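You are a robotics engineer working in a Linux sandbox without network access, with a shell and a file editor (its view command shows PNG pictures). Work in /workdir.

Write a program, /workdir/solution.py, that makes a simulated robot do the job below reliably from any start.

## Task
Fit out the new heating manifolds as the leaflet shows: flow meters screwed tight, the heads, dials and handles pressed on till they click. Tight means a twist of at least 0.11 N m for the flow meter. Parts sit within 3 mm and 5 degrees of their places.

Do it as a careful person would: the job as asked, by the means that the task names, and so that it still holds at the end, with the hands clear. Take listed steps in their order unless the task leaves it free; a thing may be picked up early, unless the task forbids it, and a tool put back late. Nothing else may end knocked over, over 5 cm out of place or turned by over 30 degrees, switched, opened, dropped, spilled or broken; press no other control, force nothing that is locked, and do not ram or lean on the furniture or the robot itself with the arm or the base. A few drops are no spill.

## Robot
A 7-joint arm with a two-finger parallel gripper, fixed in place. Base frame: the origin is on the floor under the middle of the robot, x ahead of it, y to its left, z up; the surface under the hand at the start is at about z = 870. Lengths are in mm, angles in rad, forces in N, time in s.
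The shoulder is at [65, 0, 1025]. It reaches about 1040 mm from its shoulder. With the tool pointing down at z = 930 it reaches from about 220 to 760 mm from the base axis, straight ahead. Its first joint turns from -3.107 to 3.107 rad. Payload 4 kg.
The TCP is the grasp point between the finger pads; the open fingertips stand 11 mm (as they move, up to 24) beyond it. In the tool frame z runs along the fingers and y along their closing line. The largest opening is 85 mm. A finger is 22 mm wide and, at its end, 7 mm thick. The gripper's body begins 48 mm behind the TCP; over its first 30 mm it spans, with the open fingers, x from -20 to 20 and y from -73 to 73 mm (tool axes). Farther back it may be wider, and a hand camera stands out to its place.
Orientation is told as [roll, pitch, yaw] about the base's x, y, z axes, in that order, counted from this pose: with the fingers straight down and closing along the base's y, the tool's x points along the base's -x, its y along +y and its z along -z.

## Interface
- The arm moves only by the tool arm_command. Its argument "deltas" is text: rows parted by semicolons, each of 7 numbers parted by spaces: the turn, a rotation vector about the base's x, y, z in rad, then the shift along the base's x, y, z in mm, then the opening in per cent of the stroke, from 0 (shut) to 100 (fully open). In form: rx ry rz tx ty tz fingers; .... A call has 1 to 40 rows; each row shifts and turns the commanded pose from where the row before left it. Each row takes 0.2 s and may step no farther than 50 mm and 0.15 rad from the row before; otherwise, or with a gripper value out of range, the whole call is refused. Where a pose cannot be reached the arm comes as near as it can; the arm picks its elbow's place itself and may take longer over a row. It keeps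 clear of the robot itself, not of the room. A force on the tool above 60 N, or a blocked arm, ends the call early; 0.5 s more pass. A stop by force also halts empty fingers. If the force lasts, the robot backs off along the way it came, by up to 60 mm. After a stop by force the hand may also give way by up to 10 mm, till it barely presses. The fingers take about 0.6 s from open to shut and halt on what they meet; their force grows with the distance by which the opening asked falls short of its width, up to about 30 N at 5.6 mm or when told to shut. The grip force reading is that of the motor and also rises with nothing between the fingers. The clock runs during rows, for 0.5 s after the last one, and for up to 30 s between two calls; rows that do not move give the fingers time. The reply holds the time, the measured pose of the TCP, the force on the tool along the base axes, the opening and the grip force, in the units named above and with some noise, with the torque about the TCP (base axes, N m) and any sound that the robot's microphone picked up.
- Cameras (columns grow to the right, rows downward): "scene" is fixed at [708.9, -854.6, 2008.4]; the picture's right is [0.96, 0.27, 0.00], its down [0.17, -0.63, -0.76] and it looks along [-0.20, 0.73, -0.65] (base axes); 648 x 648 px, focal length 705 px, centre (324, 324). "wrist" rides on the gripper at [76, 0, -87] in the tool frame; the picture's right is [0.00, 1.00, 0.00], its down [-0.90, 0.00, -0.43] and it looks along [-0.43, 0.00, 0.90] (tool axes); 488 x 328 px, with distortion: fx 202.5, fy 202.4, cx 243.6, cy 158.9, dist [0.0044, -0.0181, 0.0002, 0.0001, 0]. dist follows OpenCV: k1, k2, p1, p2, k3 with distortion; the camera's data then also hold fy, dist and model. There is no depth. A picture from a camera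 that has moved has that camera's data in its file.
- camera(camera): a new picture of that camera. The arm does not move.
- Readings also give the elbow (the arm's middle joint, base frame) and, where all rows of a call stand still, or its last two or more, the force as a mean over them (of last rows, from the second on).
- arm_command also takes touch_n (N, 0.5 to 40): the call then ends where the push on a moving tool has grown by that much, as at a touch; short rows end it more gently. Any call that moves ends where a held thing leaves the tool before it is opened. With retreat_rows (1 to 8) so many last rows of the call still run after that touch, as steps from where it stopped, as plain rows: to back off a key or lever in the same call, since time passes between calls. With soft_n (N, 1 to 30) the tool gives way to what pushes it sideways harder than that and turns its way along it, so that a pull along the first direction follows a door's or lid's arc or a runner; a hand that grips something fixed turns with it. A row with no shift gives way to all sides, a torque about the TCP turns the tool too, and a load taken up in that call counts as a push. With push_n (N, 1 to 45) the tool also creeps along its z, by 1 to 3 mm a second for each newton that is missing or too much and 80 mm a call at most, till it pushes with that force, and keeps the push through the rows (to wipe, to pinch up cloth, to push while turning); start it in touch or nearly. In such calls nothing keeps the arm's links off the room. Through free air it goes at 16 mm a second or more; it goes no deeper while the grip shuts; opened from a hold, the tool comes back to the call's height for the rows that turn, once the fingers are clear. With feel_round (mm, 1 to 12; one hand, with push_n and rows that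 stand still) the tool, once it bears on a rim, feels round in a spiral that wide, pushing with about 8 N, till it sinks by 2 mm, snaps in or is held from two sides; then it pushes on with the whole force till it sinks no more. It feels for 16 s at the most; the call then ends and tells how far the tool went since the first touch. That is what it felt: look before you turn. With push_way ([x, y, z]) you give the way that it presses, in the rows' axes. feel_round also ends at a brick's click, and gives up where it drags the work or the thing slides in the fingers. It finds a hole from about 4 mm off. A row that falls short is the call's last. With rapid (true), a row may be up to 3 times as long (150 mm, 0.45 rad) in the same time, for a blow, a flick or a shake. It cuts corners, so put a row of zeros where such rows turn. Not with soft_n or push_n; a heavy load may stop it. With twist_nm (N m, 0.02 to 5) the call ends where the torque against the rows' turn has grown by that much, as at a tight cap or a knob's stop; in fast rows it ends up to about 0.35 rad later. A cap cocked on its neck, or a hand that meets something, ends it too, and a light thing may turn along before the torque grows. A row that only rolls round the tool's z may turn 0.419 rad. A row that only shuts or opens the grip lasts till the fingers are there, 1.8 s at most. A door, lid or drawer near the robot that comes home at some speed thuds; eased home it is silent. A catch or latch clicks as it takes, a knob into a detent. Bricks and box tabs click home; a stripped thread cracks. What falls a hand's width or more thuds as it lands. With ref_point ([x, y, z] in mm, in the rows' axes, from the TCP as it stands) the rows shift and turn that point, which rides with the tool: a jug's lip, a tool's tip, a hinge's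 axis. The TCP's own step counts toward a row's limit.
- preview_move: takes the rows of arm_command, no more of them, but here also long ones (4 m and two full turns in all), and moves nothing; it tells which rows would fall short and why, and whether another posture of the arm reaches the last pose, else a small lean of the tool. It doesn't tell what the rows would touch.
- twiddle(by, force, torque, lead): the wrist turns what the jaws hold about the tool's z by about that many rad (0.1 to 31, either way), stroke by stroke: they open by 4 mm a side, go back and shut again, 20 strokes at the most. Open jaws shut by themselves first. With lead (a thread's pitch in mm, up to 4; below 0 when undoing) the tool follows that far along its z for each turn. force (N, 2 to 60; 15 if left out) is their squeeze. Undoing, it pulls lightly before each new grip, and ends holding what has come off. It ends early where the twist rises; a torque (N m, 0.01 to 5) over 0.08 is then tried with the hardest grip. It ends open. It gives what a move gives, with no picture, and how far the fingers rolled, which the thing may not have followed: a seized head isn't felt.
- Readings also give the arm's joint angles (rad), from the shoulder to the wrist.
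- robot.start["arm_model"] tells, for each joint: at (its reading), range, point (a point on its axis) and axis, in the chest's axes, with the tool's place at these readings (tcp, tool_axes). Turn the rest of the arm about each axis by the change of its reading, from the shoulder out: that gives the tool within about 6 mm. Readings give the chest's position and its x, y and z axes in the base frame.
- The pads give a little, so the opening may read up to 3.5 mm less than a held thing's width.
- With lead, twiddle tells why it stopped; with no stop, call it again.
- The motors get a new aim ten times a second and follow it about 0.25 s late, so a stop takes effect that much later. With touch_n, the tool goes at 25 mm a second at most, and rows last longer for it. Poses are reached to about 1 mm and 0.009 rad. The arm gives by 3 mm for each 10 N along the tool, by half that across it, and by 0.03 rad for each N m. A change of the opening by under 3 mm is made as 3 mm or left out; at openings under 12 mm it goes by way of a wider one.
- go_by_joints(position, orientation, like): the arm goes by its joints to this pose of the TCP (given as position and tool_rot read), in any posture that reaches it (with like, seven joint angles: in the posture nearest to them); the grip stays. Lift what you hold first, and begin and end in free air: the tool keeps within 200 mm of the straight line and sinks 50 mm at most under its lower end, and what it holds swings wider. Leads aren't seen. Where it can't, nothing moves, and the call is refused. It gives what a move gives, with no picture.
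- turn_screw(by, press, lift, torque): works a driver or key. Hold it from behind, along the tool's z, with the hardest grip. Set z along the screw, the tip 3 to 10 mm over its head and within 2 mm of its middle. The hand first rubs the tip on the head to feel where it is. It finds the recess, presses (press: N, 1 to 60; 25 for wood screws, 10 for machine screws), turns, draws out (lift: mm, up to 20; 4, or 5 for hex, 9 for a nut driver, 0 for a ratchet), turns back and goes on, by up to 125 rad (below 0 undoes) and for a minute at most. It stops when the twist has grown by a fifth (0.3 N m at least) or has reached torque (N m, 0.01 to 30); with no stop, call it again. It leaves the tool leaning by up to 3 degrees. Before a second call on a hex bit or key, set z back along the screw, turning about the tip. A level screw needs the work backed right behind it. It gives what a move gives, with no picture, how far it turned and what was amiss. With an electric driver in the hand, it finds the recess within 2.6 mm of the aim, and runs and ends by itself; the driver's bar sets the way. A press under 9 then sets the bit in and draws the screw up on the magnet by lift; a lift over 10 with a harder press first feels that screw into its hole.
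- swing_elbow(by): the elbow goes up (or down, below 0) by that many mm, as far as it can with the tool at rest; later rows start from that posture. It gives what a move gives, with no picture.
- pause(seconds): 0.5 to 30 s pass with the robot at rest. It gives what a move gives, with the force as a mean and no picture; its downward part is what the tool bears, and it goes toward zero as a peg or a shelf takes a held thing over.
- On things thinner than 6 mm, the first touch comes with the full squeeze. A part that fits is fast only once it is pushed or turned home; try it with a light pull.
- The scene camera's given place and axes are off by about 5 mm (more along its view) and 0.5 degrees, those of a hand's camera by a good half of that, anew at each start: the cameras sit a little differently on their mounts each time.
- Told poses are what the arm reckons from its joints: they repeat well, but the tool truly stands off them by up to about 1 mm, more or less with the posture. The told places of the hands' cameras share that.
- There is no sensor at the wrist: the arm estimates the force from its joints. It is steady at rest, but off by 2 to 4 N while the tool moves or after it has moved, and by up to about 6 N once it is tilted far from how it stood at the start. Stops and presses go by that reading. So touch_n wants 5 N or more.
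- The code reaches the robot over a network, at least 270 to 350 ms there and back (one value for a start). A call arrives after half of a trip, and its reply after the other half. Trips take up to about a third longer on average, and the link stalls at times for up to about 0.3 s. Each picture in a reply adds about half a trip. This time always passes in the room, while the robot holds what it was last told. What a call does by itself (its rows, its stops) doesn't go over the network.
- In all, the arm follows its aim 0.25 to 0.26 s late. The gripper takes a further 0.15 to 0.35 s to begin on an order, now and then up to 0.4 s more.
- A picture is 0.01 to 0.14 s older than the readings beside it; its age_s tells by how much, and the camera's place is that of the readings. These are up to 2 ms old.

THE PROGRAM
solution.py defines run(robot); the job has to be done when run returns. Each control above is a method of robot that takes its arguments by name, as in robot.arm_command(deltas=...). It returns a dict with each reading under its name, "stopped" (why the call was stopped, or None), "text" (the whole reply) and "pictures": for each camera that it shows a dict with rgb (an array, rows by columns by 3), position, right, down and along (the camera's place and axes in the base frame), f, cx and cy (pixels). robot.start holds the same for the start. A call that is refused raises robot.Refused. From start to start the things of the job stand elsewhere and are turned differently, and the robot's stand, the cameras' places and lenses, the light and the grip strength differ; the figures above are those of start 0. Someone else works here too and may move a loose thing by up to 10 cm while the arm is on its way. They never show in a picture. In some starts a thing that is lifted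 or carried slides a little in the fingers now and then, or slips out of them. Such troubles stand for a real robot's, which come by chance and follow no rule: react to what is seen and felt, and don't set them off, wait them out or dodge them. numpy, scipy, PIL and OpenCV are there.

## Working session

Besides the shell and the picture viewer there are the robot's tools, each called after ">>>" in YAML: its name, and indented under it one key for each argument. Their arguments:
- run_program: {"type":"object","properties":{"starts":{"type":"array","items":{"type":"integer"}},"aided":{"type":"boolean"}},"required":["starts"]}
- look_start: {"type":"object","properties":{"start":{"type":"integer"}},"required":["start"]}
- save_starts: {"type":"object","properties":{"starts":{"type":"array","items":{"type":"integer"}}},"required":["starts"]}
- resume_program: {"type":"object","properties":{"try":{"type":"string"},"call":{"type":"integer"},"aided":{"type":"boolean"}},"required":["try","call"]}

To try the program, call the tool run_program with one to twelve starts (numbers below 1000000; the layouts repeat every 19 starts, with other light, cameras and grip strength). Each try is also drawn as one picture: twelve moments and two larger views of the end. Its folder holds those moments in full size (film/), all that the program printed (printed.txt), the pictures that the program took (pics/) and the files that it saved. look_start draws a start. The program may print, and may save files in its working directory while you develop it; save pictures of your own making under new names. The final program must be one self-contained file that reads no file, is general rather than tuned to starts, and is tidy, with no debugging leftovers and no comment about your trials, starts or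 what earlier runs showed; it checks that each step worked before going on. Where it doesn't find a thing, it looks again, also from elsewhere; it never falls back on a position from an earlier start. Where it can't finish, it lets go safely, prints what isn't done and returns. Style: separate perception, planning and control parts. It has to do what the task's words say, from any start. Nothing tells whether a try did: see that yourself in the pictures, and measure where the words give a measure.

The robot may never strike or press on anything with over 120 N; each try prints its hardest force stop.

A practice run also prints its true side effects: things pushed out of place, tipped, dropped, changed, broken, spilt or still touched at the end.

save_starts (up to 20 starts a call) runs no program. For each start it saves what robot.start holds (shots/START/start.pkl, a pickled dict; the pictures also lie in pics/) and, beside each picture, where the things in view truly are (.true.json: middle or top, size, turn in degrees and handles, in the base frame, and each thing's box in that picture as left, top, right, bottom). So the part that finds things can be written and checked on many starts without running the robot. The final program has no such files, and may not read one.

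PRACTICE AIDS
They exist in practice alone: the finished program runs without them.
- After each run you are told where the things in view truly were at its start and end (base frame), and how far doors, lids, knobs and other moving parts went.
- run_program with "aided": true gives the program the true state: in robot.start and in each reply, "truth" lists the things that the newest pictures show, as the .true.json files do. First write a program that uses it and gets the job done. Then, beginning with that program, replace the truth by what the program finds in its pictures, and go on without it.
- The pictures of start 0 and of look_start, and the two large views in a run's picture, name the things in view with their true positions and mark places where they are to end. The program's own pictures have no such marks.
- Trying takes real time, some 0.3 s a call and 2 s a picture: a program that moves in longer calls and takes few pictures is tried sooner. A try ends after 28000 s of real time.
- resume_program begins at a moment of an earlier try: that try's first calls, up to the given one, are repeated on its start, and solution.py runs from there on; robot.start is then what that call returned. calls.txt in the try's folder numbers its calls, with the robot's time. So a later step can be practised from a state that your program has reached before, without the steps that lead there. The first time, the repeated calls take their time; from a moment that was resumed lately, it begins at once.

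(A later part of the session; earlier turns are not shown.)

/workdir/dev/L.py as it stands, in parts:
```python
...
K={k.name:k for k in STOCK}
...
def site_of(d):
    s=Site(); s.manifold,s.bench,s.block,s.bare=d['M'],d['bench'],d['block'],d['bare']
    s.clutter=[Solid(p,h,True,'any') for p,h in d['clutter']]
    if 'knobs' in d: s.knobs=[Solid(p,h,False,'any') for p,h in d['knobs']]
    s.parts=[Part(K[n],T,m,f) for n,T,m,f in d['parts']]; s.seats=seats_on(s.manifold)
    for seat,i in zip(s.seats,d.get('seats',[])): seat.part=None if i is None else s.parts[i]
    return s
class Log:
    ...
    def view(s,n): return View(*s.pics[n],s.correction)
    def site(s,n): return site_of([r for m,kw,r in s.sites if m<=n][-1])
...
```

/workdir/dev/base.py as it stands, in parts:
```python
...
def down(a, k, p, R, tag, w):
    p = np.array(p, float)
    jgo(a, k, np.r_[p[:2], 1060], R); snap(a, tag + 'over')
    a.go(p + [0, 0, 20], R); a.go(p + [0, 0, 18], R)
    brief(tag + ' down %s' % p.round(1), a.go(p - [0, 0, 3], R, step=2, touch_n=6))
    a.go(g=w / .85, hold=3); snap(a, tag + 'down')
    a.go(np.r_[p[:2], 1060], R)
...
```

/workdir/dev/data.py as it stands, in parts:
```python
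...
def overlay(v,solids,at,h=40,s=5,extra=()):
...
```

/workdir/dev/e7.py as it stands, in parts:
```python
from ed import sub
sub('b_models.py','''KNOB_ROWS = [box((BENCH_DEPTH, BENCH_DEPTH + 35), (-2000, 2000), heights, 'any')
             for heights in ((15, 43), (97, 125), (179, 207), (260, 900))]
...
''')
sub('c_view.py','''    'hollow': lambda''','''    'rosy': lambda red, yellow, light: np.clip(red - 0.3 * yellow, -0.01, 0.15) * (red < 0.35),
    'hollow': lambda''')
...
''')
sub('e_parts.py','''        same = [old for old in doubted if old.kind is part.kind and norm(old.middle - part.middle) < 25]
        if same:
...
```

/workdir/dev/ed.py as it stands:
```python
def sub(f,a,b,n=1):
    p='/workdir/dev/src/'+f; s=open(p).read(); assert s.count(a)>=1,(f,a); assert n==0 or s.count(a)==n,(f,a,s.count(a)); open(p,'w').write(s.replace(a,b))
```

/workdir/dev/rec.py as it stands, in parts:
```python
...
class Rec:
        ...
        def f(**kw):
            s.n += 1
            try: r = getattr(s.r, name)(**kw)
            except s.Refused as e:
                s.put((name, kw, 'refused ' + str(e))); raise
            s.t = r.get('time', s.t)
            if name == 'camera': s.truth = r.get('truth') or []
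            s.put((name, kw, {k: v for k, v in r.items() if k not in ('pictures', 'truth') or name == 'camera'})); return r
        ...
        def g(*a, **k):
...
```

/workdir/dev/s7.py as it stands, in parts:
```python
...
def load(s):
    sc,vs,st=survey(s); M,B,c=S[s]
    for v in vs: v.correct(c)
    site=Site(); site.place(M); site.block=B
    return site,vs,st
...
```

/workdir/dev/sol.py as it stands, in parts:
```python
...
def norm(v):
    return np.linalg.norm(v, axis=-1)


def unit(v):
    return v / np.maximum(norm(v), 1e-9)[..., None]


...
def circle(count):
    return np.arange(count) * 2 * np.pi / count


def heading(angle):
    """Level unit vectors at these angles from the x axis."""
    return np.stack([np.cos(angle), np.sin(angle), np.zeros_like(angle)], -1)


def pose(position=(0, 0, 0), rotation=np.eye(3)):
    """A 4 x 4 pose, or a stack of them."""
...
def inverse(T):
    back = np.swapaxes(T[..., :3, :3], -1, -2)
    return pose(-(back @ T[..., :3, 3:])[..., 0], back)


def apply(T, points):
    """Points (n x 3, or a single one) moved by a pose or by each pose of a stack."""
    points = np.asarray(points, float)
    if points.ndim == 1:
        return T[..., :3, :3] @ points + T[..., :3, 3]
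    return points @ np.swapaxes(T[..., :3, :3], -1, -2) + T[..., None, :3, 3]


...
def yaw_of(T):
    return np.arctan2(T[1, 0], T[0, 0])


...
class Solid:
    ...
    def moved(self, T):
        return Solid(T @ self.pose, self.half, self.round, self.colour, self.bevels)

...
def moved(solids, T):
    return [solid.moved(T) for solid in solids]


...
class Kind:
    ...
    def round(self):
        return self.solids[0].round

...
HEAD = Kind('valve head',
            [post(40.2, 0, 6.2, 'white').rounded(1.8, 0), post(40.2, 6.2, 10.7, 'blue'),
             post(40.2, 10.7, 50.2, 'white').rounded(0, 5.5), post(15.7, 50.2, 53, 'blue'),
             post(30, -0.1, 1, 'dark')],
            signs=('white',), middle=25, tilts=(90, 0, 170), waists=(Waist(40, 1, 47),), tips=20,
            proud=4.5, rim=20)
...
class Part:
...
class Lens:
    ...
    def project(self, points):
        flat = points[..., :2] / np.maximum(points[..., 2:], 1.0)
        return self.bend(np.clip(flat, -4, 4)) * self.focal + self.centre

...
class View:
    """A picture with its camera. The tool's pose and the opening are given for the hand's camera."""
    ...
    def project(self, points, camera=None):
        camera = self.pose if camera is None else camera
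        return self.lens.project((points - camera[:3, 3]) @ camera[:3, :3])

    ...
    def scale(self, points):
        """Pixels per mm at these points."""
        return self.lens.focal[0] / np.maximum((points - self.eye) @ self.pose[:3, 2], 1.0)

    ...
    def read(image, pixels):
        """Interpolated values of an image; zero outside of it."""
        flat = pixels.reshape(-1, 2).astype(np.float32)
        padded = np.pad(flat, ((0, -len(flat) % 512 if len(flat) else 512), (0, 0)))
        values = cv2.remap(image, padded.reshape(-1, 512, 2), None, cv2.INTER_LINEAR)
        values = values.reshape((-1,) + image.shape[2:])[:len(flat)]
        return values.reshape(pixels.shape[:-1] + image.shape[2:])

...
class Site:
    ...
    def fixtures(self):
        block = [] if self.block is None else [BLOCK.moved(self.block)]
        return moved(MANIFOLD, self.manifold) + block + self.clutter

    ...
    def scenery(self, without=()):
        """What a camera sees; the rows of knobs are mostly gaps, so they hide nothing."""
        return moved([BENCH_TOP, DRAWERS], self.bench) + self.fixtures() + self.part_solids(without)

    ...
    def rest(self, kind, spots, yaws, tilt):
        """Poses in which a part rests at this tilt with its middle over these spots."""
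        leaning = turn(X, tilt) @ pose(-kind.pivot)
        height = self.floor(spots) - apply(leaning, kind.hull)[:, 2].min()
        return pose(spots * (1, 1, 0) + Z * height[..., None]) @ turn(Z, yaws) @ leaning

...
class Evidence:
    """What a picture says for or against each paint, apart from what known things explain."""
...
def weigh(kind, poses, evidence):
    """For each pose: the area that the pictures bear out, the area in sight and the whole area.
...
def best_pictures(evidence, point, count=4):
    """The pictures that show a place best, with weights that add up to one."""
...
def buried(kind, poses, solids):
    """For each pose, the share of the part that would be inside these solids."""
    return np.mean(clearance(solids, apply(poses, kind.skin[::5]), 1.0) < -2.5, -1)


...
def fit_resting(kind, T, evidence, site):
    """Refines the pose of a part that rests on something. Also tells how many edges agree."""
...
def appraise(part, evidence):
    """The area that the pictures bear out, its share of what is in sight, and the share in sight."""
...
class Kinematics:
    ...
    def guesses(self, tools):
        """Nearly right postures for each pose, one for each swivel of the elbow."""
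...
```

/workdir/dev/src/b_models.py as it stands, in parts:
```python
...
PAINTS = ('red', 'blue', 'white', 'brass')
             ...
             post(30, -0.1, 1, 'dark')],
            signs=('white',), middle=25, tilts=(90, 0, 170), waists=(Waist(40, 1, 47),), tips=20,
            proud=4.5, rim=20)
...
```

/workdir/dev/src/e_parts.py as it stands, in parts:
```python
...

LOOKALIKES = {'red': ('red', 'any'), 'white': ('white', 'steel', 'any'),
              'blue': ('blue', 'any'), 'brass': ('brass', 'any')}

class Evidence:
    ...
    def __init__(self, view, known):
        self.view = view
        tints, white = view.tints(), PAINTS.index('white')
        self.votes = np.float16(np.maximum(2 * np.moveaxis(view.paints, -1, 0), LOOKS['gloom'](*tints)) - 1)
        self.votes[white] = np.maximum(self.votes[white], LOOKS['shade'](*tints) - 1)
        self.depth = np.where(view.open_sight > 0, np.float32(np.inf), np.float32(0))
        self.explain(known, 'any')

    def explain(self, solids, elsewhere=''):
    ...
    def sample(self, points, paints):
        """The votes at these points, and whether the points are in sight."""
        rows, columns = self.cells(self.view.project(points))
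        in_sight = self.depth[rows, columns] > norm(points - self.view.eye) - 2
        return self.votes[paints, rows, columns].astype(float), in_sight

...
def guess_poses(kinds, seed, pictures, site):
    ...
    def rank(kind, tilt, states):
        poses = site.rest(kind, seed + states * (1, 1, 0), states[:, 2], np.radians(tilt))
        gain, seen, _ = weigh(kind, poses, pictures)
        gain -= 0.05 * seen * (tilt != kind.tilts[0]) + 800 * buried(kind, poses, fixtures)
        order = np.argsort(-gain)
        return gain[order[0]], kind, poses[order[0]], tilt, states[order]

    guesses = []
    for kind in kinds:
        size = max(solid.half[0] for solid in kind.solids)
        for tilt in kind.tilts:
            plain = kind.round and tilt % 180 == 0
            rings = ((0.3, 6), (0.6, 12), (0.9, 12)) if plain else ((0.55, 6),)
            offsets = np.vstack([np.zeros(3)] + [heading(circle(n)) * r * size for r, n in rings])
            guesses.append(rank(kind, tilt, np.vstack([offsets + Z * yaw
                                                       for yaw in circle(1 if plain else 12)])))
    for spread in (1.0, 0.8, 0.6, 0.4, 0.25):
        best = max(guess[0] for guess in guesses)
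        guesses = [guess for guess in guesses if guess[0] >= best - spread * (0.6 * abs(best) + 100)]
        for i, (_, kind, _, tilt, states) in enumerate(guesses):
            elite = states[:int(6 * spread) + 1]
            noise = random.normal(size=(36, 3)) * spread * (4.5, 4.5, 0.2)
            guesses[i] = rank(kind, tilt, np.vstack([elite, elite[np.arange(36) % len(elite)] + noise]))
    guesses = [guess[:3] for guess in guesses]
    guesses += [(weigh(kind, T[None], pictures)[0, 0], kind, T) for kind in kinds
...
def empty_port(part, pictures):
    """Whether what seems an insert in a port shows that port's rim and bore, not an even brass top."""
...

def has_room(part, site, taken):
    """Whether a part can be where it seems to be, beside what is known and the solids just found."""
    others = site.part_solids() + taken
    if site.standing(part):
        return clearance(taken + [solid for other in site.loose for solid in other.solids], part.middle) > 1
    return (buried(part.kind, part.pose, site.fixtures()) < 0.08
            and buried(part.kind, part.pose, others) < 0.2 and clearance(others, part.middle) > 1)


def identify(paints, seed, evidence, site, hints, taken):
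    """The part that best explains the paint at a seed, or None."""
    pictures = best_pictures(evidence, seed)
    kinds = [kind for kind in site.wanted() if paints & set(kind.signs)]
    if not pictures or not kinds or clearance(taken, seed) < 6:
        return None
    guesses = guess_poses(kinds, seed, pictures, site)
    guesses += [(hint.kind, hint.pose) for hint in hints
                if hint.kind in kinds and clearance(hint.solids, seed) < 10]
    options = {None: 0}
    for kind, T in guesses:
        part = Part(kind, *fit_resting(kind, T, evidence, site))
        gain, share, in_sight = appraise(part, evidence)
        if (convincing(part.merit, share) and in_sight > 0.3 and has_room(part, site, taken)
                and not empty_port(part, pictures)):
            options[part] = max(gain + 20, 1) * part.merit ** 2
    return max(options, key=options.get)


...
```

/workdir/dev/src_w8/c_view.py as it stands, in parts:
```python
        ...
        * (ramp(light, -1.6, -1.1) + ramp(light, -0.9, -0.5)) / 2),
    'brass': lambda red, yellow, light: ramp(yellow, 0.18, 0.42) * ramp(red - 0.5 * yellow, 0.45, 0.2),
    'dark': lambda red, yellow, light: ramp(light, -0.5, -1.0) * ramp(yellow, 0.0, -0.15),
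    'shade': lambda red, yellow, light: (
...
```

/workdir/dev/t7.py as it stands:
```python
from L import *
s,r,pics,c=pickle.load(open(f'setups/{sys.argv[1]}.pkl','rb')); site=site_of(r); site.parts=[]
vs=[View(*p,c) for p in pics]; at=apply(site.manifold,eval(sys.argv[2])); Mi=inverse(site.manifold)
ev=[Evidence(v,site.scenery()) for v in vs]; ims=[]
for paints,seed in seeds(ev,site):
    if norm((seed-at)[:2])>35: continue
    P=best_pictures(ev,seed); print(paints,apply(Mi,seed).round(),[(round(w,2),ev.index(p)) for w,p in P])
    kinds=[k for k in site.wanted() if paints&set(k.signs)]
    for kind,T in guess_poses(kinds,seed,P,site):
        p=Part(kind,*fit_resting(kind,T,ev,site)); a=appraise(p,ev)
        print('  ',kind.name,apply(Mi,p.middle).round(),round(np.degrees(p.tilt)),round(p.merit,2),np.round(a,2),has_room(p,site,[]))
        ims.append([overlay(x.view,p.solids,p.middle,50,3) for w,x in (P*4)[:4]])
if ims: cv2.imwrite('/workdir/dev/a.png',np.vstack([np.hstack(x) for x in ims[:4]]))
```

View /workdir/dev/a.png

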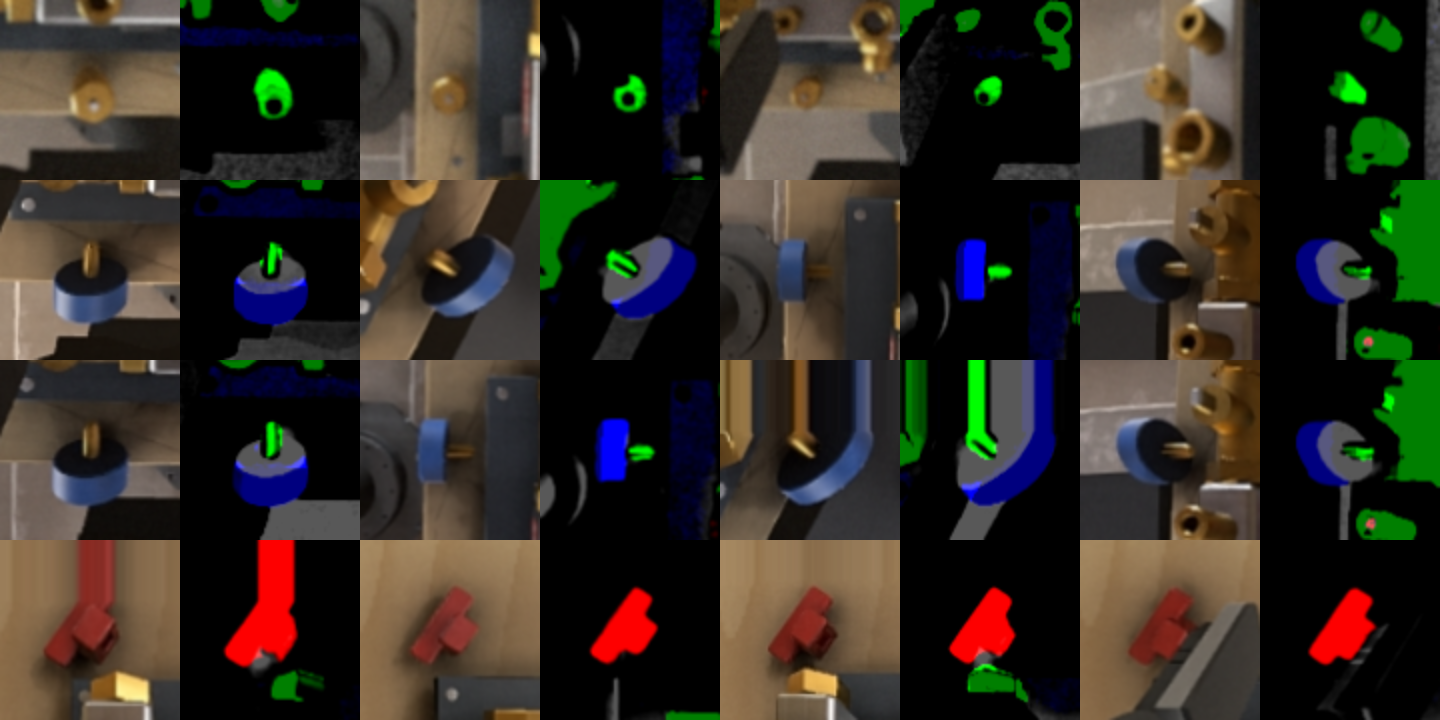

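```bash
cd /workdir/dev; export OMP_NUM_THREADS=1; cat > t9.py <<'E'
from L import *
tag,p,kn=sys.argv[1],eval(sys.argv[2]),sys.argv[3]
s,r,pics,c=pickle.load(open(f'setups/{tag}.pkl','rb')); site=site_of(r); site.parts=[]
vs=[View(*q,c) for q in pics]; at=apply(site.manifold,p); Mi=inverse(site.manifold)
print('bench',(Mi@site.bench)[:3,3].round(1),yaw_of(Mi@site.bench))
ev=[Evidence(v,site.scenery()) for v in vs]; P=best_pictures(ev,at); kind=K[kn]
for tilt in kind.tilts:
    T=site.rest(kind,at,circle(24),np.radians(tilt)); g=weigh(kind,T,P); i=g[0].argmax(); print(tilt,g[:,i].round(),buried(kind,T[i],site.fixtures()))
    for w,x in P: print('   ',weigh(kind,T[i:i+1],[(1,x)])[:,0].round(),end='')
    print()
E
python t9.py 021_52 "(-106,-2,17)" "valve insert"; python t9.py 021_54 "(-119,59,19)" "blue dial"
```

```text
bench [-132.1  -99.5   -0.8] 1.2148165166082004e-19
0 [-19. 596. 596.] 0.0
    [ 27. 521. 521.]    [ 43. 447. 447.]    [-46. 503. 503.]    [-39. 619. 619.]
79 [-152.  626.  669.] 0.0
    [-117.  615.  650.]    [-239.  627.  627.]    [-186.  611.  630.]    [  9. 543. 696.]
bench [-131.9  -99.5   -1.3] 2.2333718884253244e-19
0 [-522. 1131. 1169.] 0.0
    [-538. 1017. 1139.]    [-537. 1124. 1124.]    [-441. 1025. 1025.]    [-513. 1113. 1113.]
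46 [-368.  954.  954.] 0.0
    [-452.  974.  974.]    [-204.  761.  761.]    [-449. 1079. 1079.]    [-270.  789.  789.]
90 [-124. 1166. 1176.] 0.0
    [-260. 1144. 1172.]    [-185. 1198. 1198.]    [457. 869. 869.]    [-354. 1287. 1287.]
180 [-549. 1339. 1339.] 0.0
    [-610. 1302. 1302.]    [-665. 1294. 1294.]    [-198. 1243. 1243.]    [-742. 1283. 1283.]
```

```bash
cd /workdir/dev; export OMP_NUM_THREADS=1; cat >> t9.py <<'E'
rows=[]
tilt=float(sys.argv[4])
G=np.array([(x,y,0) for x in range(-16,17,2) for y in range(-16,17,2)],float)
best=max(((weigh(kind,T,P)[0].max(),T[weigh(kind,T,P)[0].argmax()]) for T in [site.rest(kind,at+G,np.full(len(G),a),np.radians(tilt)) for a in circle(12 if tilt else 1)]),key=lambda x:x[0])
print(best[0],apply(Mi,apply(best[1],kind.pivot)).round(1))
cv2.imwrite(sys.argv[5],np.hstack([overlay(x.view,moved(kind.solids,best[1]),at,40,4) for w,x in P]))
E
python t9.py 021_52 "(-106,-2,17)" "valve insert" 0 a1.png | tail -1; python t9.py 021_54 "(-119,59,19)" "blue dial" 90 a2.png | tail -1; python -c "
import cv2,numpy as np
cv2.imwrite('a.png',np.vstack([cv2.imread('a1.png'),cv2.imread('a2.png')]))"
```

```text
-40.26033929682979 [-108.    -4.    19.2]
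-54.40608514273602 [-123.    59.    18.7]
```

View /workdir/dev/a.png

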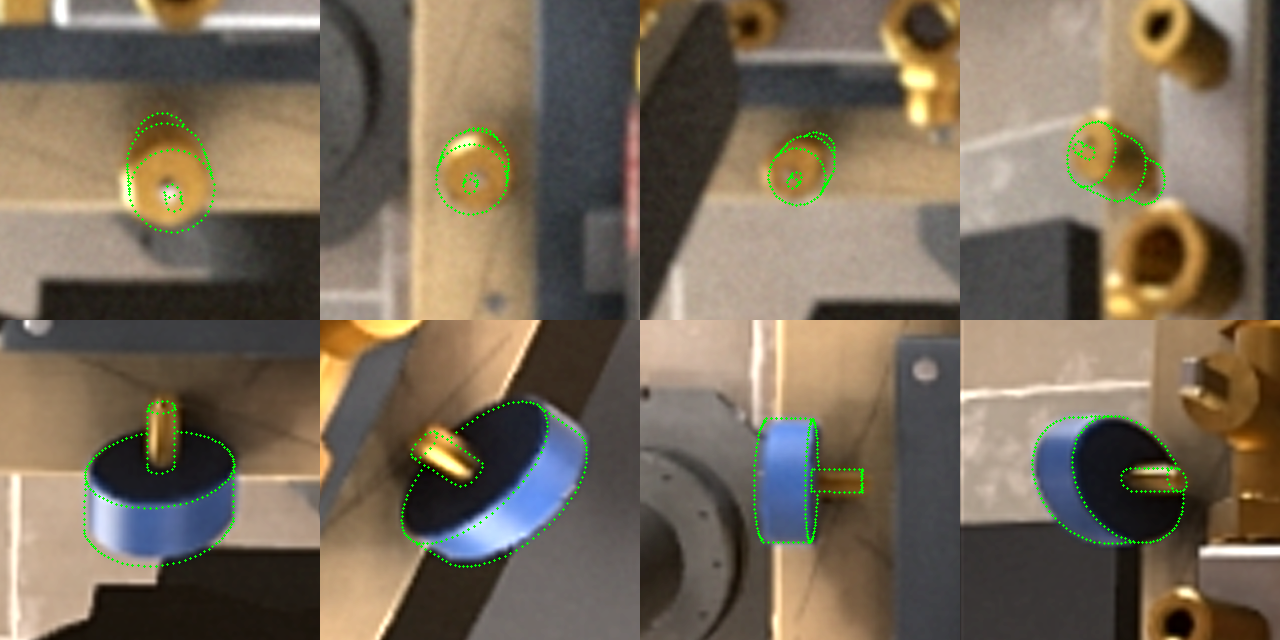

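```bash
cd /workdir/dev; export OMP_NUM_THREADS=1; cat b2.py; cat b3.py
```

```text
from L import *
from multiprocessing import Pool
def one(f):
    s,r,pics,c=pickle.load(open(f,'rb')); site=site_of(r); P=[];N=[]
    good=[p for p in site.parts if p.merit>0.6]
    for p in pics:
        v=View(*p,c); t=v.tints(); sol=site.scenery(); d,n=v.render(sol)
        ins=[i for i,x in enumerate(sol) if x.colour=='brass' and i>=len(sol)-len(site.part_solids())]
        wood=[i for i,x in enumerate(sol) if x.colour=='wood']
        ok=(v.open_sight>0)&(d<330)
        a=cv2.erode(np.uint8(np.isin(n,ins)&ok),np.ones((3,3)))>0; b=cv2.erode(np.uint8(np.isin(n,wood)&ok),np.ones((7,7)))>0
        pts=v.eye+(all_rays(v.lens)@v.pose[:3,:3].T)*np.minimum(d,999)[...,None]; q=apply(inverse(site.bench),pts.reshape(-1,3)).reshape(pts.shape)
        b&=(q[...,0]>8)&(np.abs(q[...,1])<480)
        P.append(t[:,a].T); N.append(t[:,b].T[::3])
    return f[7:-4],np.vstack(P),np.vstack(N)
if __name__=='__main__':
    with Pool(2) as Q: R=Q.map(one,sorted(glob.glob('setups/*.pkl')))
    pickle.dump(R,open('brass.pkl','wb'))
import pickle,numpy as np,cv2
R=pickle.load(open('brass.pkl','rb')); ims=[]
for name,P,N in R:
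    h=lambda A:np.log1p(np.histogram2d(-A[:,1],A[:,2],bins=(50,70),range=((-1.2,0.3),(-2.5,1)))[0])
    im=np.dstack([h(N)*25,h(P)*45,h(N)*25]); im=cv2.resize(np.uint8(np.clip(im,0,255)),None,fx=3,fy=3,interpolation=0)
    for y in (0.3,0.6): im[int((1.2-y)/1.5*150)]=90
    for x in (-1,0): im[:,int((x+2.5)/3.5*210)]=90
    cv2.putText(im,name,(2,12),0,0.45,(255,255,255)); ims.append(im)
while len(ims)%7: ims.append(ims[0]*0)
cv2.imwrite('a.png',np.vstack([np.hstack(ims[i:i+7]) for i in range(0,len(ims),7)]))
```

```bash
cd /workdir/dev; export OMP_NUM_THREADS=1; cat > b4.py <<'E'
import pickle,numpy as np
R=pickle.load(open('brass.pkl','rb'))
ramp=lambda v,a,b:np.clip((v-a)/(b-a),0,1)
def test(name,f):
    tp=[];fp=[]
    for n,P,N in R:
        tp.append(f(*P.T).mean()); fp.append((f(*N.T)>0.5).mean())
    tp,fp=np.array(tp),np.array(fp)
    print(name,'brass mean %.2f min %.2f | wood>0.5 mean %.4f max %.4f'%(tp.mean(),tp.min(),fp.mean(),fp.max()))
rr=lambda r,y:ramp(r-0.5*y,0.45,0.2)
test('old',lambda r,y,l:ramp(y,.18,.42)*rr(r,y))
for k in (0.1,0.15,0.2,0.25):
  for top in (0,0.3):
    for lo,hi in ((0.1,0.3),(0.12,0.34),(0.15,0.38)):
        test(f'k{k} top{top} {lo}-{hi}',lambda r,y,l:ramp(y+k*np.minimum(l,top),lo,hi)*rr(r,y))
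E
python b4.py
```

```text
old brass mean 0.88 min 0.79 | wood>0.5 mean 0.0134 max 0.0286
k0.1 top0 0.1-0.3 brass mean 0.93 min 0.87 | wood>0.5 mean 0.0126 max 0.0335
k0.1 top0 0.12-0.34 brass mean 0.92 min 0.85 | wood>0.5 mean 0.0099 max 0.0240
k0.1 top0 0.15-0.38 brass mean 0.89 min 0.81 | wood>0.5 mean 0.0075 max 0.0162
k0.1 top0.3 0.1-0.3 brass mean 0.94 min 0.87 | wood>0.5 mean 0.0127 max 0.0335
k0.1 top0.3 0.12-0.34 brass mean 0.92 min 0.85 | wood>0.5 mean 0.0099 max 0.0241
k0.1 top0.3 0.15-0.38 brass mean 0.90 min 0.82 | wood>0.5 mean 0.0075 max 0.0163
k0.15 top0 0.1-0.3 brass mean 0.93 min 0.86 | wood>0.5 mean 0.0082 max 0.0207
k0.15 top0 0.12-0.34 brass mean 0.91 min 0.84 | wood>0.5 mean 0.0065 max 0.0139
k0.15 top0 0.15-0.38 brass mean 0.88 min 0.80 | wood>0.5 mean 0.0050 max 0.0096
k0.15 top0.3 0.1-0.3 brass mean 0.94 min 0.87 | wood>0.5 mean 0.0082 max 0.0208
k0.15 top0.3 0.12-0.34 brass mean 0.92 min 0.84 | wood>0.5 mean 0.0065 max 0.0140
k0.15 top0.3 0.15-0.38 brass mean 0.90 min 0.81 | wood>0.5 mean 0.0051 max 0.0097
k0.2 top0 0.1-0.3 brass mean 0.92 min 0.85 | wood>0.5 mean 0.0055 max 0.0116
k0.2 top0 0.12-0.34 brass mean 0.90 min 0.82 | wood>0.5 mean 0.0045 max 0.0084
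k0.2 top0 0.15-0.38 brass mean 0.87 min 0.78 | wood>0.5 mean 0.0037 max 0.0072
k0.2 top0.3 0.1-0.3 brass mean 0.93 min 0.86 | wood>0.5 mean 0.0056 max 0.0116
k0.2 top0.3 0.12-0.34 brass mean 0.92 min 0.84 | wood>0.5 mean 0.0046 max 0.0085
k0.2 top0.3 0.15-0.38 brass mean 0.89 min 0.80 | wood>0.5 mean 0.0038 max 0.0073
k0.25 top0 0.1-0.3 brass mean 0.91 min 0.84 | wood>0.5 mean 0.0041 max 0.0079
k0.25 top0 0.12-0.34 brass mean 0.89 min 0.81 | wood>0.5 mean 0.0035 max 0.0071
k0.25 top0 0.15-0.38 brass mean 0.86 min 0.77 | wood>0.5 mean 0.0030 max 0.0062
k0.25 top0.3 0.1-0.3 brass mean 0.93 min 0.85 | wood>0.5 mean 0.0042 max 0.0081
k0.25 top0.3 0.12-0.34 brass mean 0.91 min 0.83 | wood>0.5 mean 0.0036 max 0.0072
k0.25 top0.3 0.15-0.38 brass mean 0.88 min 0.79 | wood>0.5 mean 0.0031 max 0.0064
```

```bash
cd /workdir/dev; export OMP_NUM_THREADS=1; cat > t10.py <<'E'
from L import *
ims=[]
for f in sorted(glob.glob('setups/*.pkl')):
    s,r,pics,c=pickle.load(open(f,'rb')); site=site_of(r)
    for p in site.parts:
        if 'dial' in p.kind.name and p.tilt>0.6 and len(ims)<32:
            vs=[View(*q,c) for q in pics]
            v=max(vs,key=lambda v:v.scale(p.middle)*v.read(v.open_sight,v.project(p.middle)[None])[0]*(0.2+unit(v.eye-p.middle)@-p.pose[:3,2]))
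            px=v.project(p.middle); h=int(35*v.scale(p.middle))
            im=cv2.resize(cv2.getRectSubPix(v.rgb[...,::-1].copy(),(2*h,2*h),tuple(map(float,px))),(150,150))
            cv2.putText(im,'%s %d'%(f[7:-4],np.degrees(p.tilt)),(2,12),0,0.4,(255,255,255)); ims.append(im)
while len(ims)%8: ims.append(ims[0]*0)
cv2.imwrite('a.png',np.vstack([np.hstack(ims[i:i+8]) for i in range(0,len(ims),8)]))
E
python t10.py
```

```text
(no output)
```

View /workdir/dev/a.png

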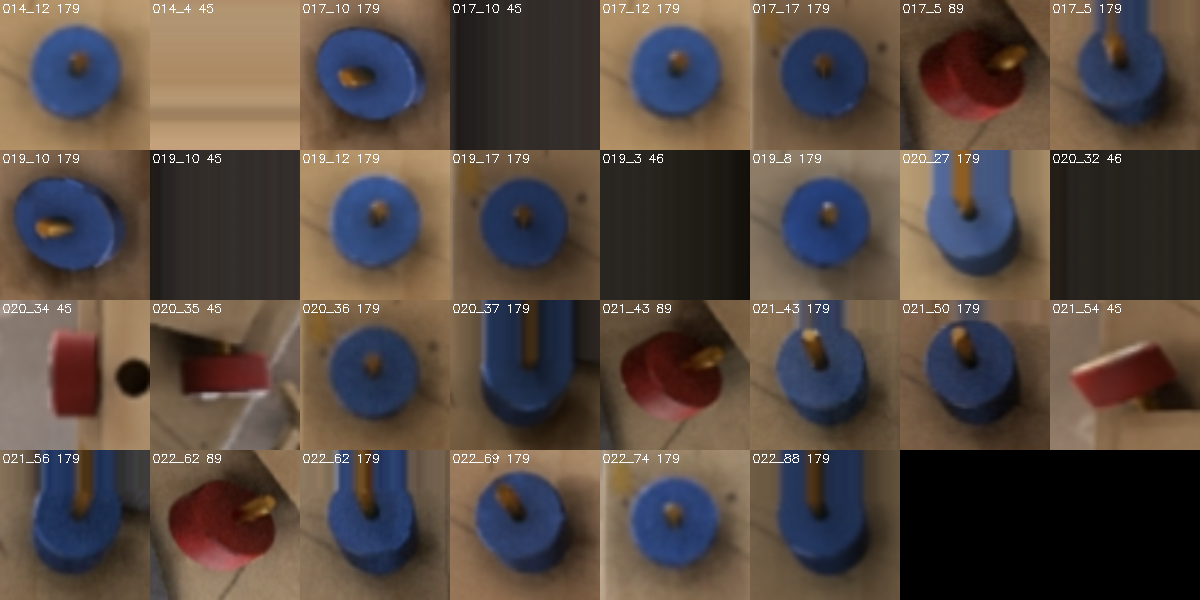

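```bash
cd /workdir/dev; export OMP_NUM_THREADS=1; cat > e1.py <<'E'
from ed import sub
sub('c_view.py',"""    'brass': lambda red, yellow, light: ramp(yellow, 0.18, 0.42) * ramp(red - 0.5 * yellow, 0.45, 0.2),
""","""    'brass': lambda red, yellow, light: (
        ramp(yellow + 0.25 * np.minimum(light, 0.3), 0.11, 0.32) * ramp(red - 0.5 * yellow, 0.45, 0.2)),
""")
sub('e_parts.py',"""LOOKALIKES = {'red': ('red', 'any'), 'white': ('white', 'steel', 'any'),
              'blue': ('blue', 'any'), 'brass': ('brass', 'any')}""","""LOOKALIKES = {'red': ('red', 'any'), 'white': ('white', 'steel', 'room', 'any'),
              'blue': ('blue', 'any'), 'brass': ('brass', 'room', 'any')}""")
sub('e_parts.py',"self.explain(known, 'any')","self.explain(known, 'room')")
E
python e1.py; python build.py rec.py; python t7.py 021_52 "(-106,-2,17)";  python t7.py 021_54 "(-111,59,19)"; python t7.py 020_32 "(69,-339,7)"
```

```text
{'white', 'brass'} [-104.   -4.   19.] [(np.float64(0.37), 3), (np.float64(0.28), 9), (np.float64(0.18), 0), (np.float64(0.18), 2)]
   valve insert [-106.   -3.   19.] 0 0.72 [149.18   0.29   0.94] True
{'white', 'brass'} [-84.  24.  32.] [(np.float64(0.42), 3), (np.float64(0.31), 9), (np.float64(0.14), 2), (np.float64(0.13), 10)]
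{'blue'} [-132.   56.   19.] [(np.float64(0.31), 4), (np.float64(0.31), 9), (np.float64(0.21), 10), (np.float64(0.16), 3)]
   blue dial [-122.   58.   19.] 90 0.81 [4.4591e+02 3.9000e-01 9.7000e-01] True
{'white'} [-80.  61.  32.] [(np.float64(0.32), 3), (np.float64(0.29), 4), (np.float64(0.24), 9), (np.float64(0.15), 2)]
{'red'} [  66. -335.   20.] [(np.float64(0.31), 12), (np.float64(0.25), 11), (np.float64(0.24), 1), (np.float64(0.2), 13)]
   red handle [  69. -339.    8.] 90 0.32 [5.7654e+02 5.0000e-01 9.5000e-01] True
   red handle [  72. -341.   11.] 2 0.45 [608.75   0.73   0.88] True
   red handle [  71. -339.   15.] 172 0.33 [510.41   0.61   0.92] True
```

View /workdir/dev/a.png

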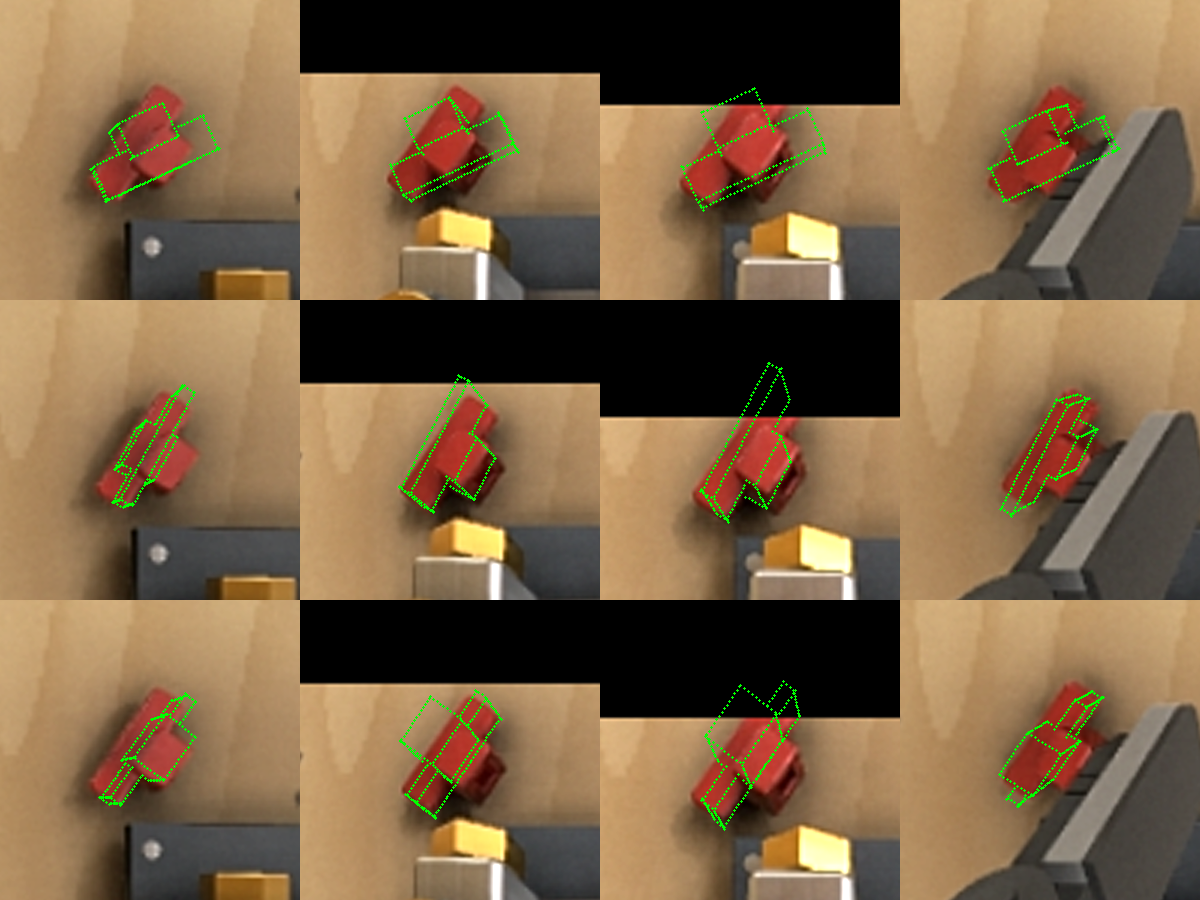

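```bash
cd /workdir/dev; export OMP_NUM_THREADS=1; cat x11.py; grep -n "" ../runs/021_start38/trace.txt | awk -F: '{print $0}' | grep -i "head" | sed -n 1,200p | cut -c1-170 | tail -42
```

```text
from L import *
# crops round a point (M frame) in the pictures between two calls
L=Log(sys.argv[1]); a,b=eval(sys.argv[2]); h=int(sys.argv[4]) if len(sys.argv)>4 else 50; ims=[]
M=L.sites[0][2]['M']; at=apply(M,eval(sys.argv[3])); s=max(1,180//h)
for n in [k for k in L.pics if a<=k<=b]:
    v=L.view(n); px=v.project(at)
    if not(10<px[0]<478 and 10<px[1]<318) or v.scale(at)<float(os.environ.get('MINS',0.6)) or v.read(v.open_sight,px[None])[0]<1: continue
    later=[r for m,kw,r in L.sites if m>=n]; site=site_of(later[0] if later else L.sites[-1][2])
    im=overlay(v,[x for p in site.loose if norm(p.middle-at)<70 for x in p.solids] if os.environ.get('OV','1')=='1' else [],at,h,s); cv2.putText(im,str(n),(5,22),0,0.7,(0,255,255),2); ims.append(im)
print(len(ims)); ims=[ims[int(i)] for i in np.linspace(0,len(ims)-1,min(len(ims),int(os.environ.get('N',12))))]
while len(ims)%4: ims.append(ims[0]*0)
cv2.imwrite('/workdir/dev/a.png',np.vstack([np.hstack(ims[i:i+4]) for i in range(0,len(ims),4)]))
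87:665 1424s plan head[163,-326,20] t90 m0.93  c5.9 w40/56 sl45 lean45 -> flat0 [-60, -539] 1.8s
91:688 1474s plan head[-61,-538,25] t0 m0.85  c0.2 w40/56 sl0 lean0 -> fit0 [42, -83] 0.4s
97:713 1520s plan head[54,-476,20] t90 m0.92  c6.0 w40/56 sl45 lean45 -> flat0 [20, -499] 0.8s
101:741 1577s plan head[25,-495,25] t0 m0.68  c0.2 w40/56 sl0 lean0 -> fit0 [42, -133] 0.4s
107:766 1624s plan head[150,-448,20] t90 m0.88  c10.9 w40/56 sl105 lean15 -> flat90 [42, -437] 4.0s
111:787 1669s plan head[57,-416,20] t90 m0.90  c6.0 w40/56 sl60 lean30 -> flat0 [60, -419] 1.2s
115:809 1712s plan head[60,-419,25] t0 m0.87  c0.2 w40/56 sl0 lean0 -> fit0 [42, -183] 0.4s
118:827 1757s plan head[206,-154,20] t90 m0.83  c26.5 w40/56 sl105 lean25 -> flat90 [133, -424] 7.7s
119:827 1757s   TROUBLE in advance Trouble the valve head is hard to get at; others go first at [148, -154, 126] []
120:833 1776s plan head[23,-432,25] t0 m0.46  c0.2 w40/56 sl0 lean0 -> fit0 [42, -183] 0.4s
131:868 1868s   TROUBLE in advance Miss the valve head did not go on at [35, -180, 143] ['fit']
135:882 1894s plan head[20,-499,25] t0 m0.59  c0.2 w40/56 sl0 lean0 -> fit0 [42, -183] 0.4s
146:919 1995s   TROUBLE in advance Miss the valve head did not go on at [36, -179, 144] ['fit']
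150:933 2021s plan head[139,-400,25] t0 m0.55  c0.2 w40/56 sl0 lean0 -> fit0 [42, -183] 0.4s
161:965 2107s   TROUBLE in advance Miss the valve head did not go on at [36, -179, 144] ['fit']
165:978 2129s plan head[99,-479,25] t0 m0.56  c0.2 w40/56 sl0 lean0 -> fit0 [42, -183] 0.4s
176:1013 2229s   TROUBLE in advance Miss the valve head did not go on at [35, -180, 143] ['fit']
180:1027 2255s plan head[-60,-540,25] t0 m0.64  c0.2 w40/56 sl0 lean0 -> fit0 [42, -183] 0.5s
191:1059 2341s   TROUBLE in advance Miss the valve head did not go on at [35, -179, 143] ['fit']
195:1074 2369s   TROUBLE in advance Trouble the valve head is not where it was at [155, 371, 126] []
196:1082 2382s plan head[206,-154,20] t90 m0.83  c26.3 w40/56 sl105 lean25 -> flat90 [42, -437] 8.0s
203:1113 2452s plan head[63,-423,20] t90 m0.83  c6.5 w40/56 sl75 lean15 -> flat0 [-60, -539] 2.3s
207:1138 2504s plan head[-61,-539,25] t0 m0.71  c0.2 w40/56 sl0 lean0 -> fit0 [42, -183] 0.4s
386:2121 4965s END cpu 443 ['valve insert', 'valve head']
```

```bash
cd /workdir/dev; export OMP_NUM_THREADS=1; cat > h1.py <<'E'
from L import *
L=Log('21_38'); M=L.sites[0][2]['M']; rows=[]
for n,p in ((688,(-61,-538,25)),(809,(60,-419,25)),(1138,(-61,-539,25)),(833,(23,-432,25)),(882,(20,-499,25)),(933,(139,-400,25)),(978,(99,-479,25)),(1027,(-60,-540,25))):
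    site=L.site(n); at=apply(M,p); part=min(site.loose,key=lambda q:norm(q.middle-at))
    ms=[m for m in L.pics if n-6<m<=n]; vs=[L.view(m) for m in ms]; vs=[v for v in vs if v.scale(at)>1][-2:]
    ev=[Evidence(v,site.scenery([part])) for v in vs]; out=[]
    for T in (part.pose, site.rest(HEAD,part.middle,0.,0), site.rest(HEAD,part.middle,0.,np.pi),*[site.rest(HEAD,part.middle,a,np.radians(170)) for a in circle(4)]):
        q=Part(HEAD,*fit_resting(HEAD,T,ev,site)); out.append('%d:%.2f/%.2f'%(np.degrees(q.tilt),q.merit,appraise(q,ev)[1]))
    print(n,len(vs),*out)
    rows.append(np.vstack([overlay(v,s,at,45,2) for v in (vs*2)[:2] for s in ([],part.solids)]))
cv2.imwrite('a.png',np.hstack(rows))
E
python h1.py
```

```text
688 1 0:0.86/0.91 0:0.84/0.90 178:0.54/0.84 179:0.42/0.73 170:0.28/0.34 170:0.57/0.77 170:0.52/0.49
809 1 0:0.88/0.95 0:0.86/0.95 170:0.57/0.48 170:0.59/0.32 170:0.52/0.34 170:0.55/0.49 170:0.61/0.56
1138 2 0:0.72/0.58 0:0.73/0.57 179:0.41/0.38 177:0.41/0.39 170:0.29/0.01 172:0.36/0.03 172:0.49/0.40
833 2 0:0.46/0.34 0:0.46/0.33 179:0.69/0.63 170:0.60/0.72 179:0.68/0.65 178:0.69/0.63 170:0.57/0.65
882 2 0:0.59/0.48 0:0.59/0.47 179:0.63/0.69 179:0.63/0.69 179:0.61/0.69 170:0.57/0.86 179:0.61/0.70
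933 2 0:0.55/0.30 0:0.54/0.30 170:0.50/0.35 170:0.49/0.36 170:0.45/0.18 178:0.59/0.55 170:0.47/0.75
978 2 0:0.57/0.56 0:0.56/0.56 179:0.71/0.86 179:0.71/0.85 179:0.70/0.84 169:0.56/0.84 179:0.71/0.85
1027 2 0:0.64/0.46 0:0.63/0.45 179:0.61/0.71 179:0.63/0.72 179:0.63/0.70 171:0.60/0.75 179:0.64/0.69
```

View /workdir/dev/a.png

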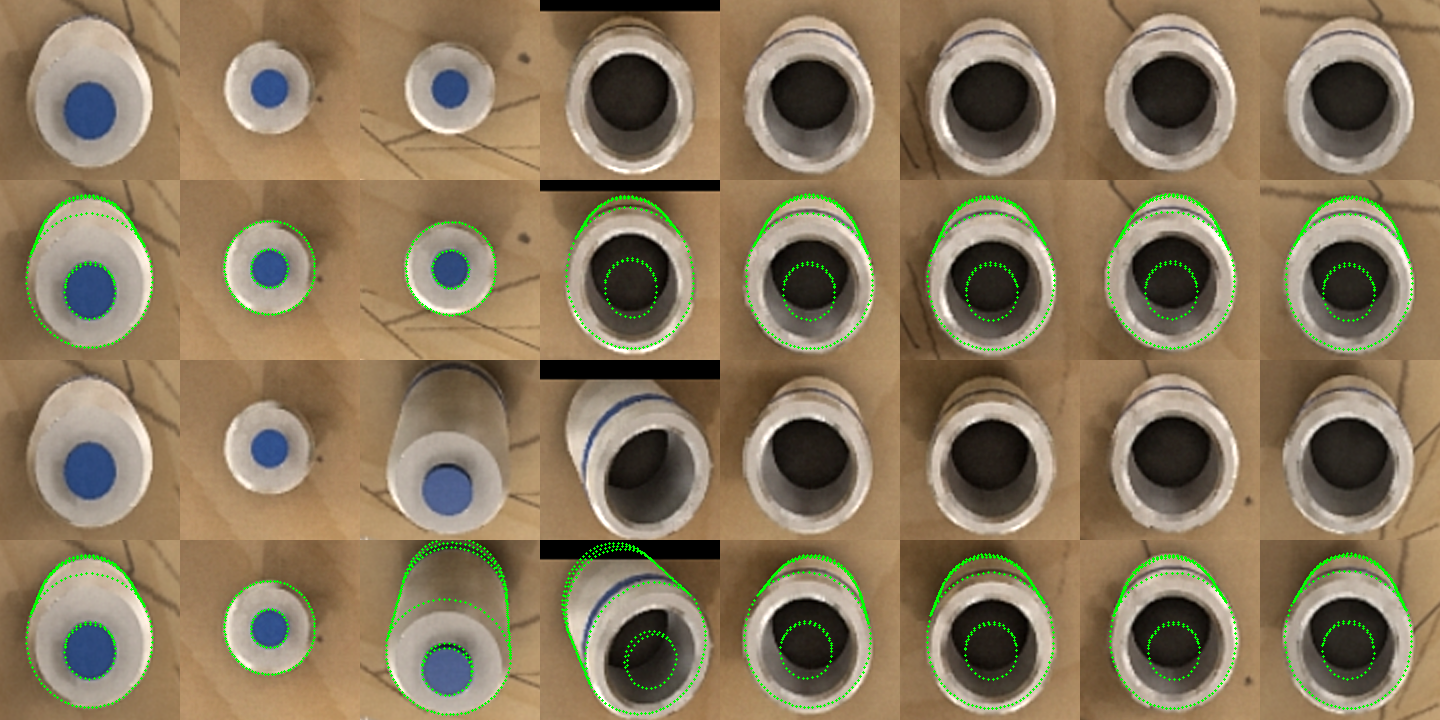

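```bash
cd /workdir/dev; export OMP_NUM_THREADS=1; cat > e1.py <<'E'
from ed import sub
sub('b_models.py',"tilts=(90, 0, 170)","tilts=(90, 0, 180, 170)")
sub('e_parts.py','''def has_room(part, site, taken):''','''def bore_up(part, pictures):
    """Whether what seems an upright head shows no button, being upside down."""
    if part.kind is not HEAD or part.tilt > 0.6:
        return False
    button = apply(part.pose, heading(circle(8)) * 4 + Z * HEAD.length)
    return max(picture.sample(button, PAINTS.index('blue'))[0].mean() for _, picture in pictures) < -0.1


def has_room(part, site, taken):''')
sub('e_parts.py',"and not empty_port(part, pictures)):\n            options","and not empty_port(part, pictures) and not bore_up(part, pictures)):\n            options")
sub('e_parts.py','''            guesses.append(rank(kind, tilt, np.vstack([offsets + Z * yaw
                                                       for yaw in circle(1 if plain else 12)])))
''','''            for yaws in np.split(circle(1 if plain else 12), 1 if tilt % 180 == 0 else 3):
                guesses.append(rank(kind, tilt, np.vstack([offsets + Z * yaw for yaw in yaws])))
''')
E
python e1.py; sed -n '/^def guess_poses/,/^def seeds/p' src/e_parts.py
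```

```text
def guess_poses(kinds, seed, pictures, site):
    """The likeliest kinds and rough poses of a part near a seed."""
    random = np.random.default_rng(0)
    fixtures = [solid for solid in site.fixtures() if solid.distance(seed) < 50]

    def rank(kind, tilt, states):
        poses = site.rest(kind, seed + states * (1, 1, 0), states[:, 2], np.radians(tilt))
        gain, seen, _ = weigh(kind, poses, pictures)
        gain -= 0.05 * seen * (tilt != kind.tilts[0]) + 800 * buried(kind, poses, fixtures)
        order = np.argsort(-gain)
        return gain[order[0]], kind, poses[order[0]], tilt, states[order]

    guesses = []
    for kind in kinds:
        size = max(solid.half[0] for solid in kind.solids)
        for tilt in kind.tilts:
            plain = kind.round and tilt % 180 == 0
            rings = ((0.3, 6), (0.6, 12), (0.9, 12)) if plain else ((0.55, 6),)
            offsets = np.vstack([np.zeros(3)] + [heading(circle(n)) * r * size for r, n in rings])
            for yaws in np.split(circle(1 if plain else 12), 1 if tilt % 180 == 0 else 3):
                guesses.append(rank(kind, tilt, np.vstack([offsets + Z * yaw for yaw in yaws])))
    for spread in (1.0, 0.8, 0.6, 0.4, 0.25):
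        best = max(guess[0] for guess in guesses)
        guesses = [guess for guess in guesses if guess[0] >= best - spread * (0.6 * abs(best) + 100)]
        for i, (_, kind, _, tilt, states) in enumerate(guesses):
            elite = states[:int(6 * spread) + 1]
            noise = random.normal(size=(36, 3)) * spread * (4.5, 4.5, 0.2)
            guesses[i] = rank(kind, tilt, np.vstack([elite, elite[np.arange(36) % len(elite)] + noise]))
    guesses = [guess[:3] for guess in guesses]
    guesses += [(weigh(kind, T[None], pictures)[0, 0], kind, T) for kind in kinds
                for T in site.stands(kind) if norm((T[:3, 3] - seed)[:2]) < 30]
    guesses.sort(key=lambda guess: -guess[0])
    return [(kind, T) for gain, kind, T in guesses[:3] if gain > max(0.55 * guesses[0][0], 10)]


def seeds(evidence, site):
```

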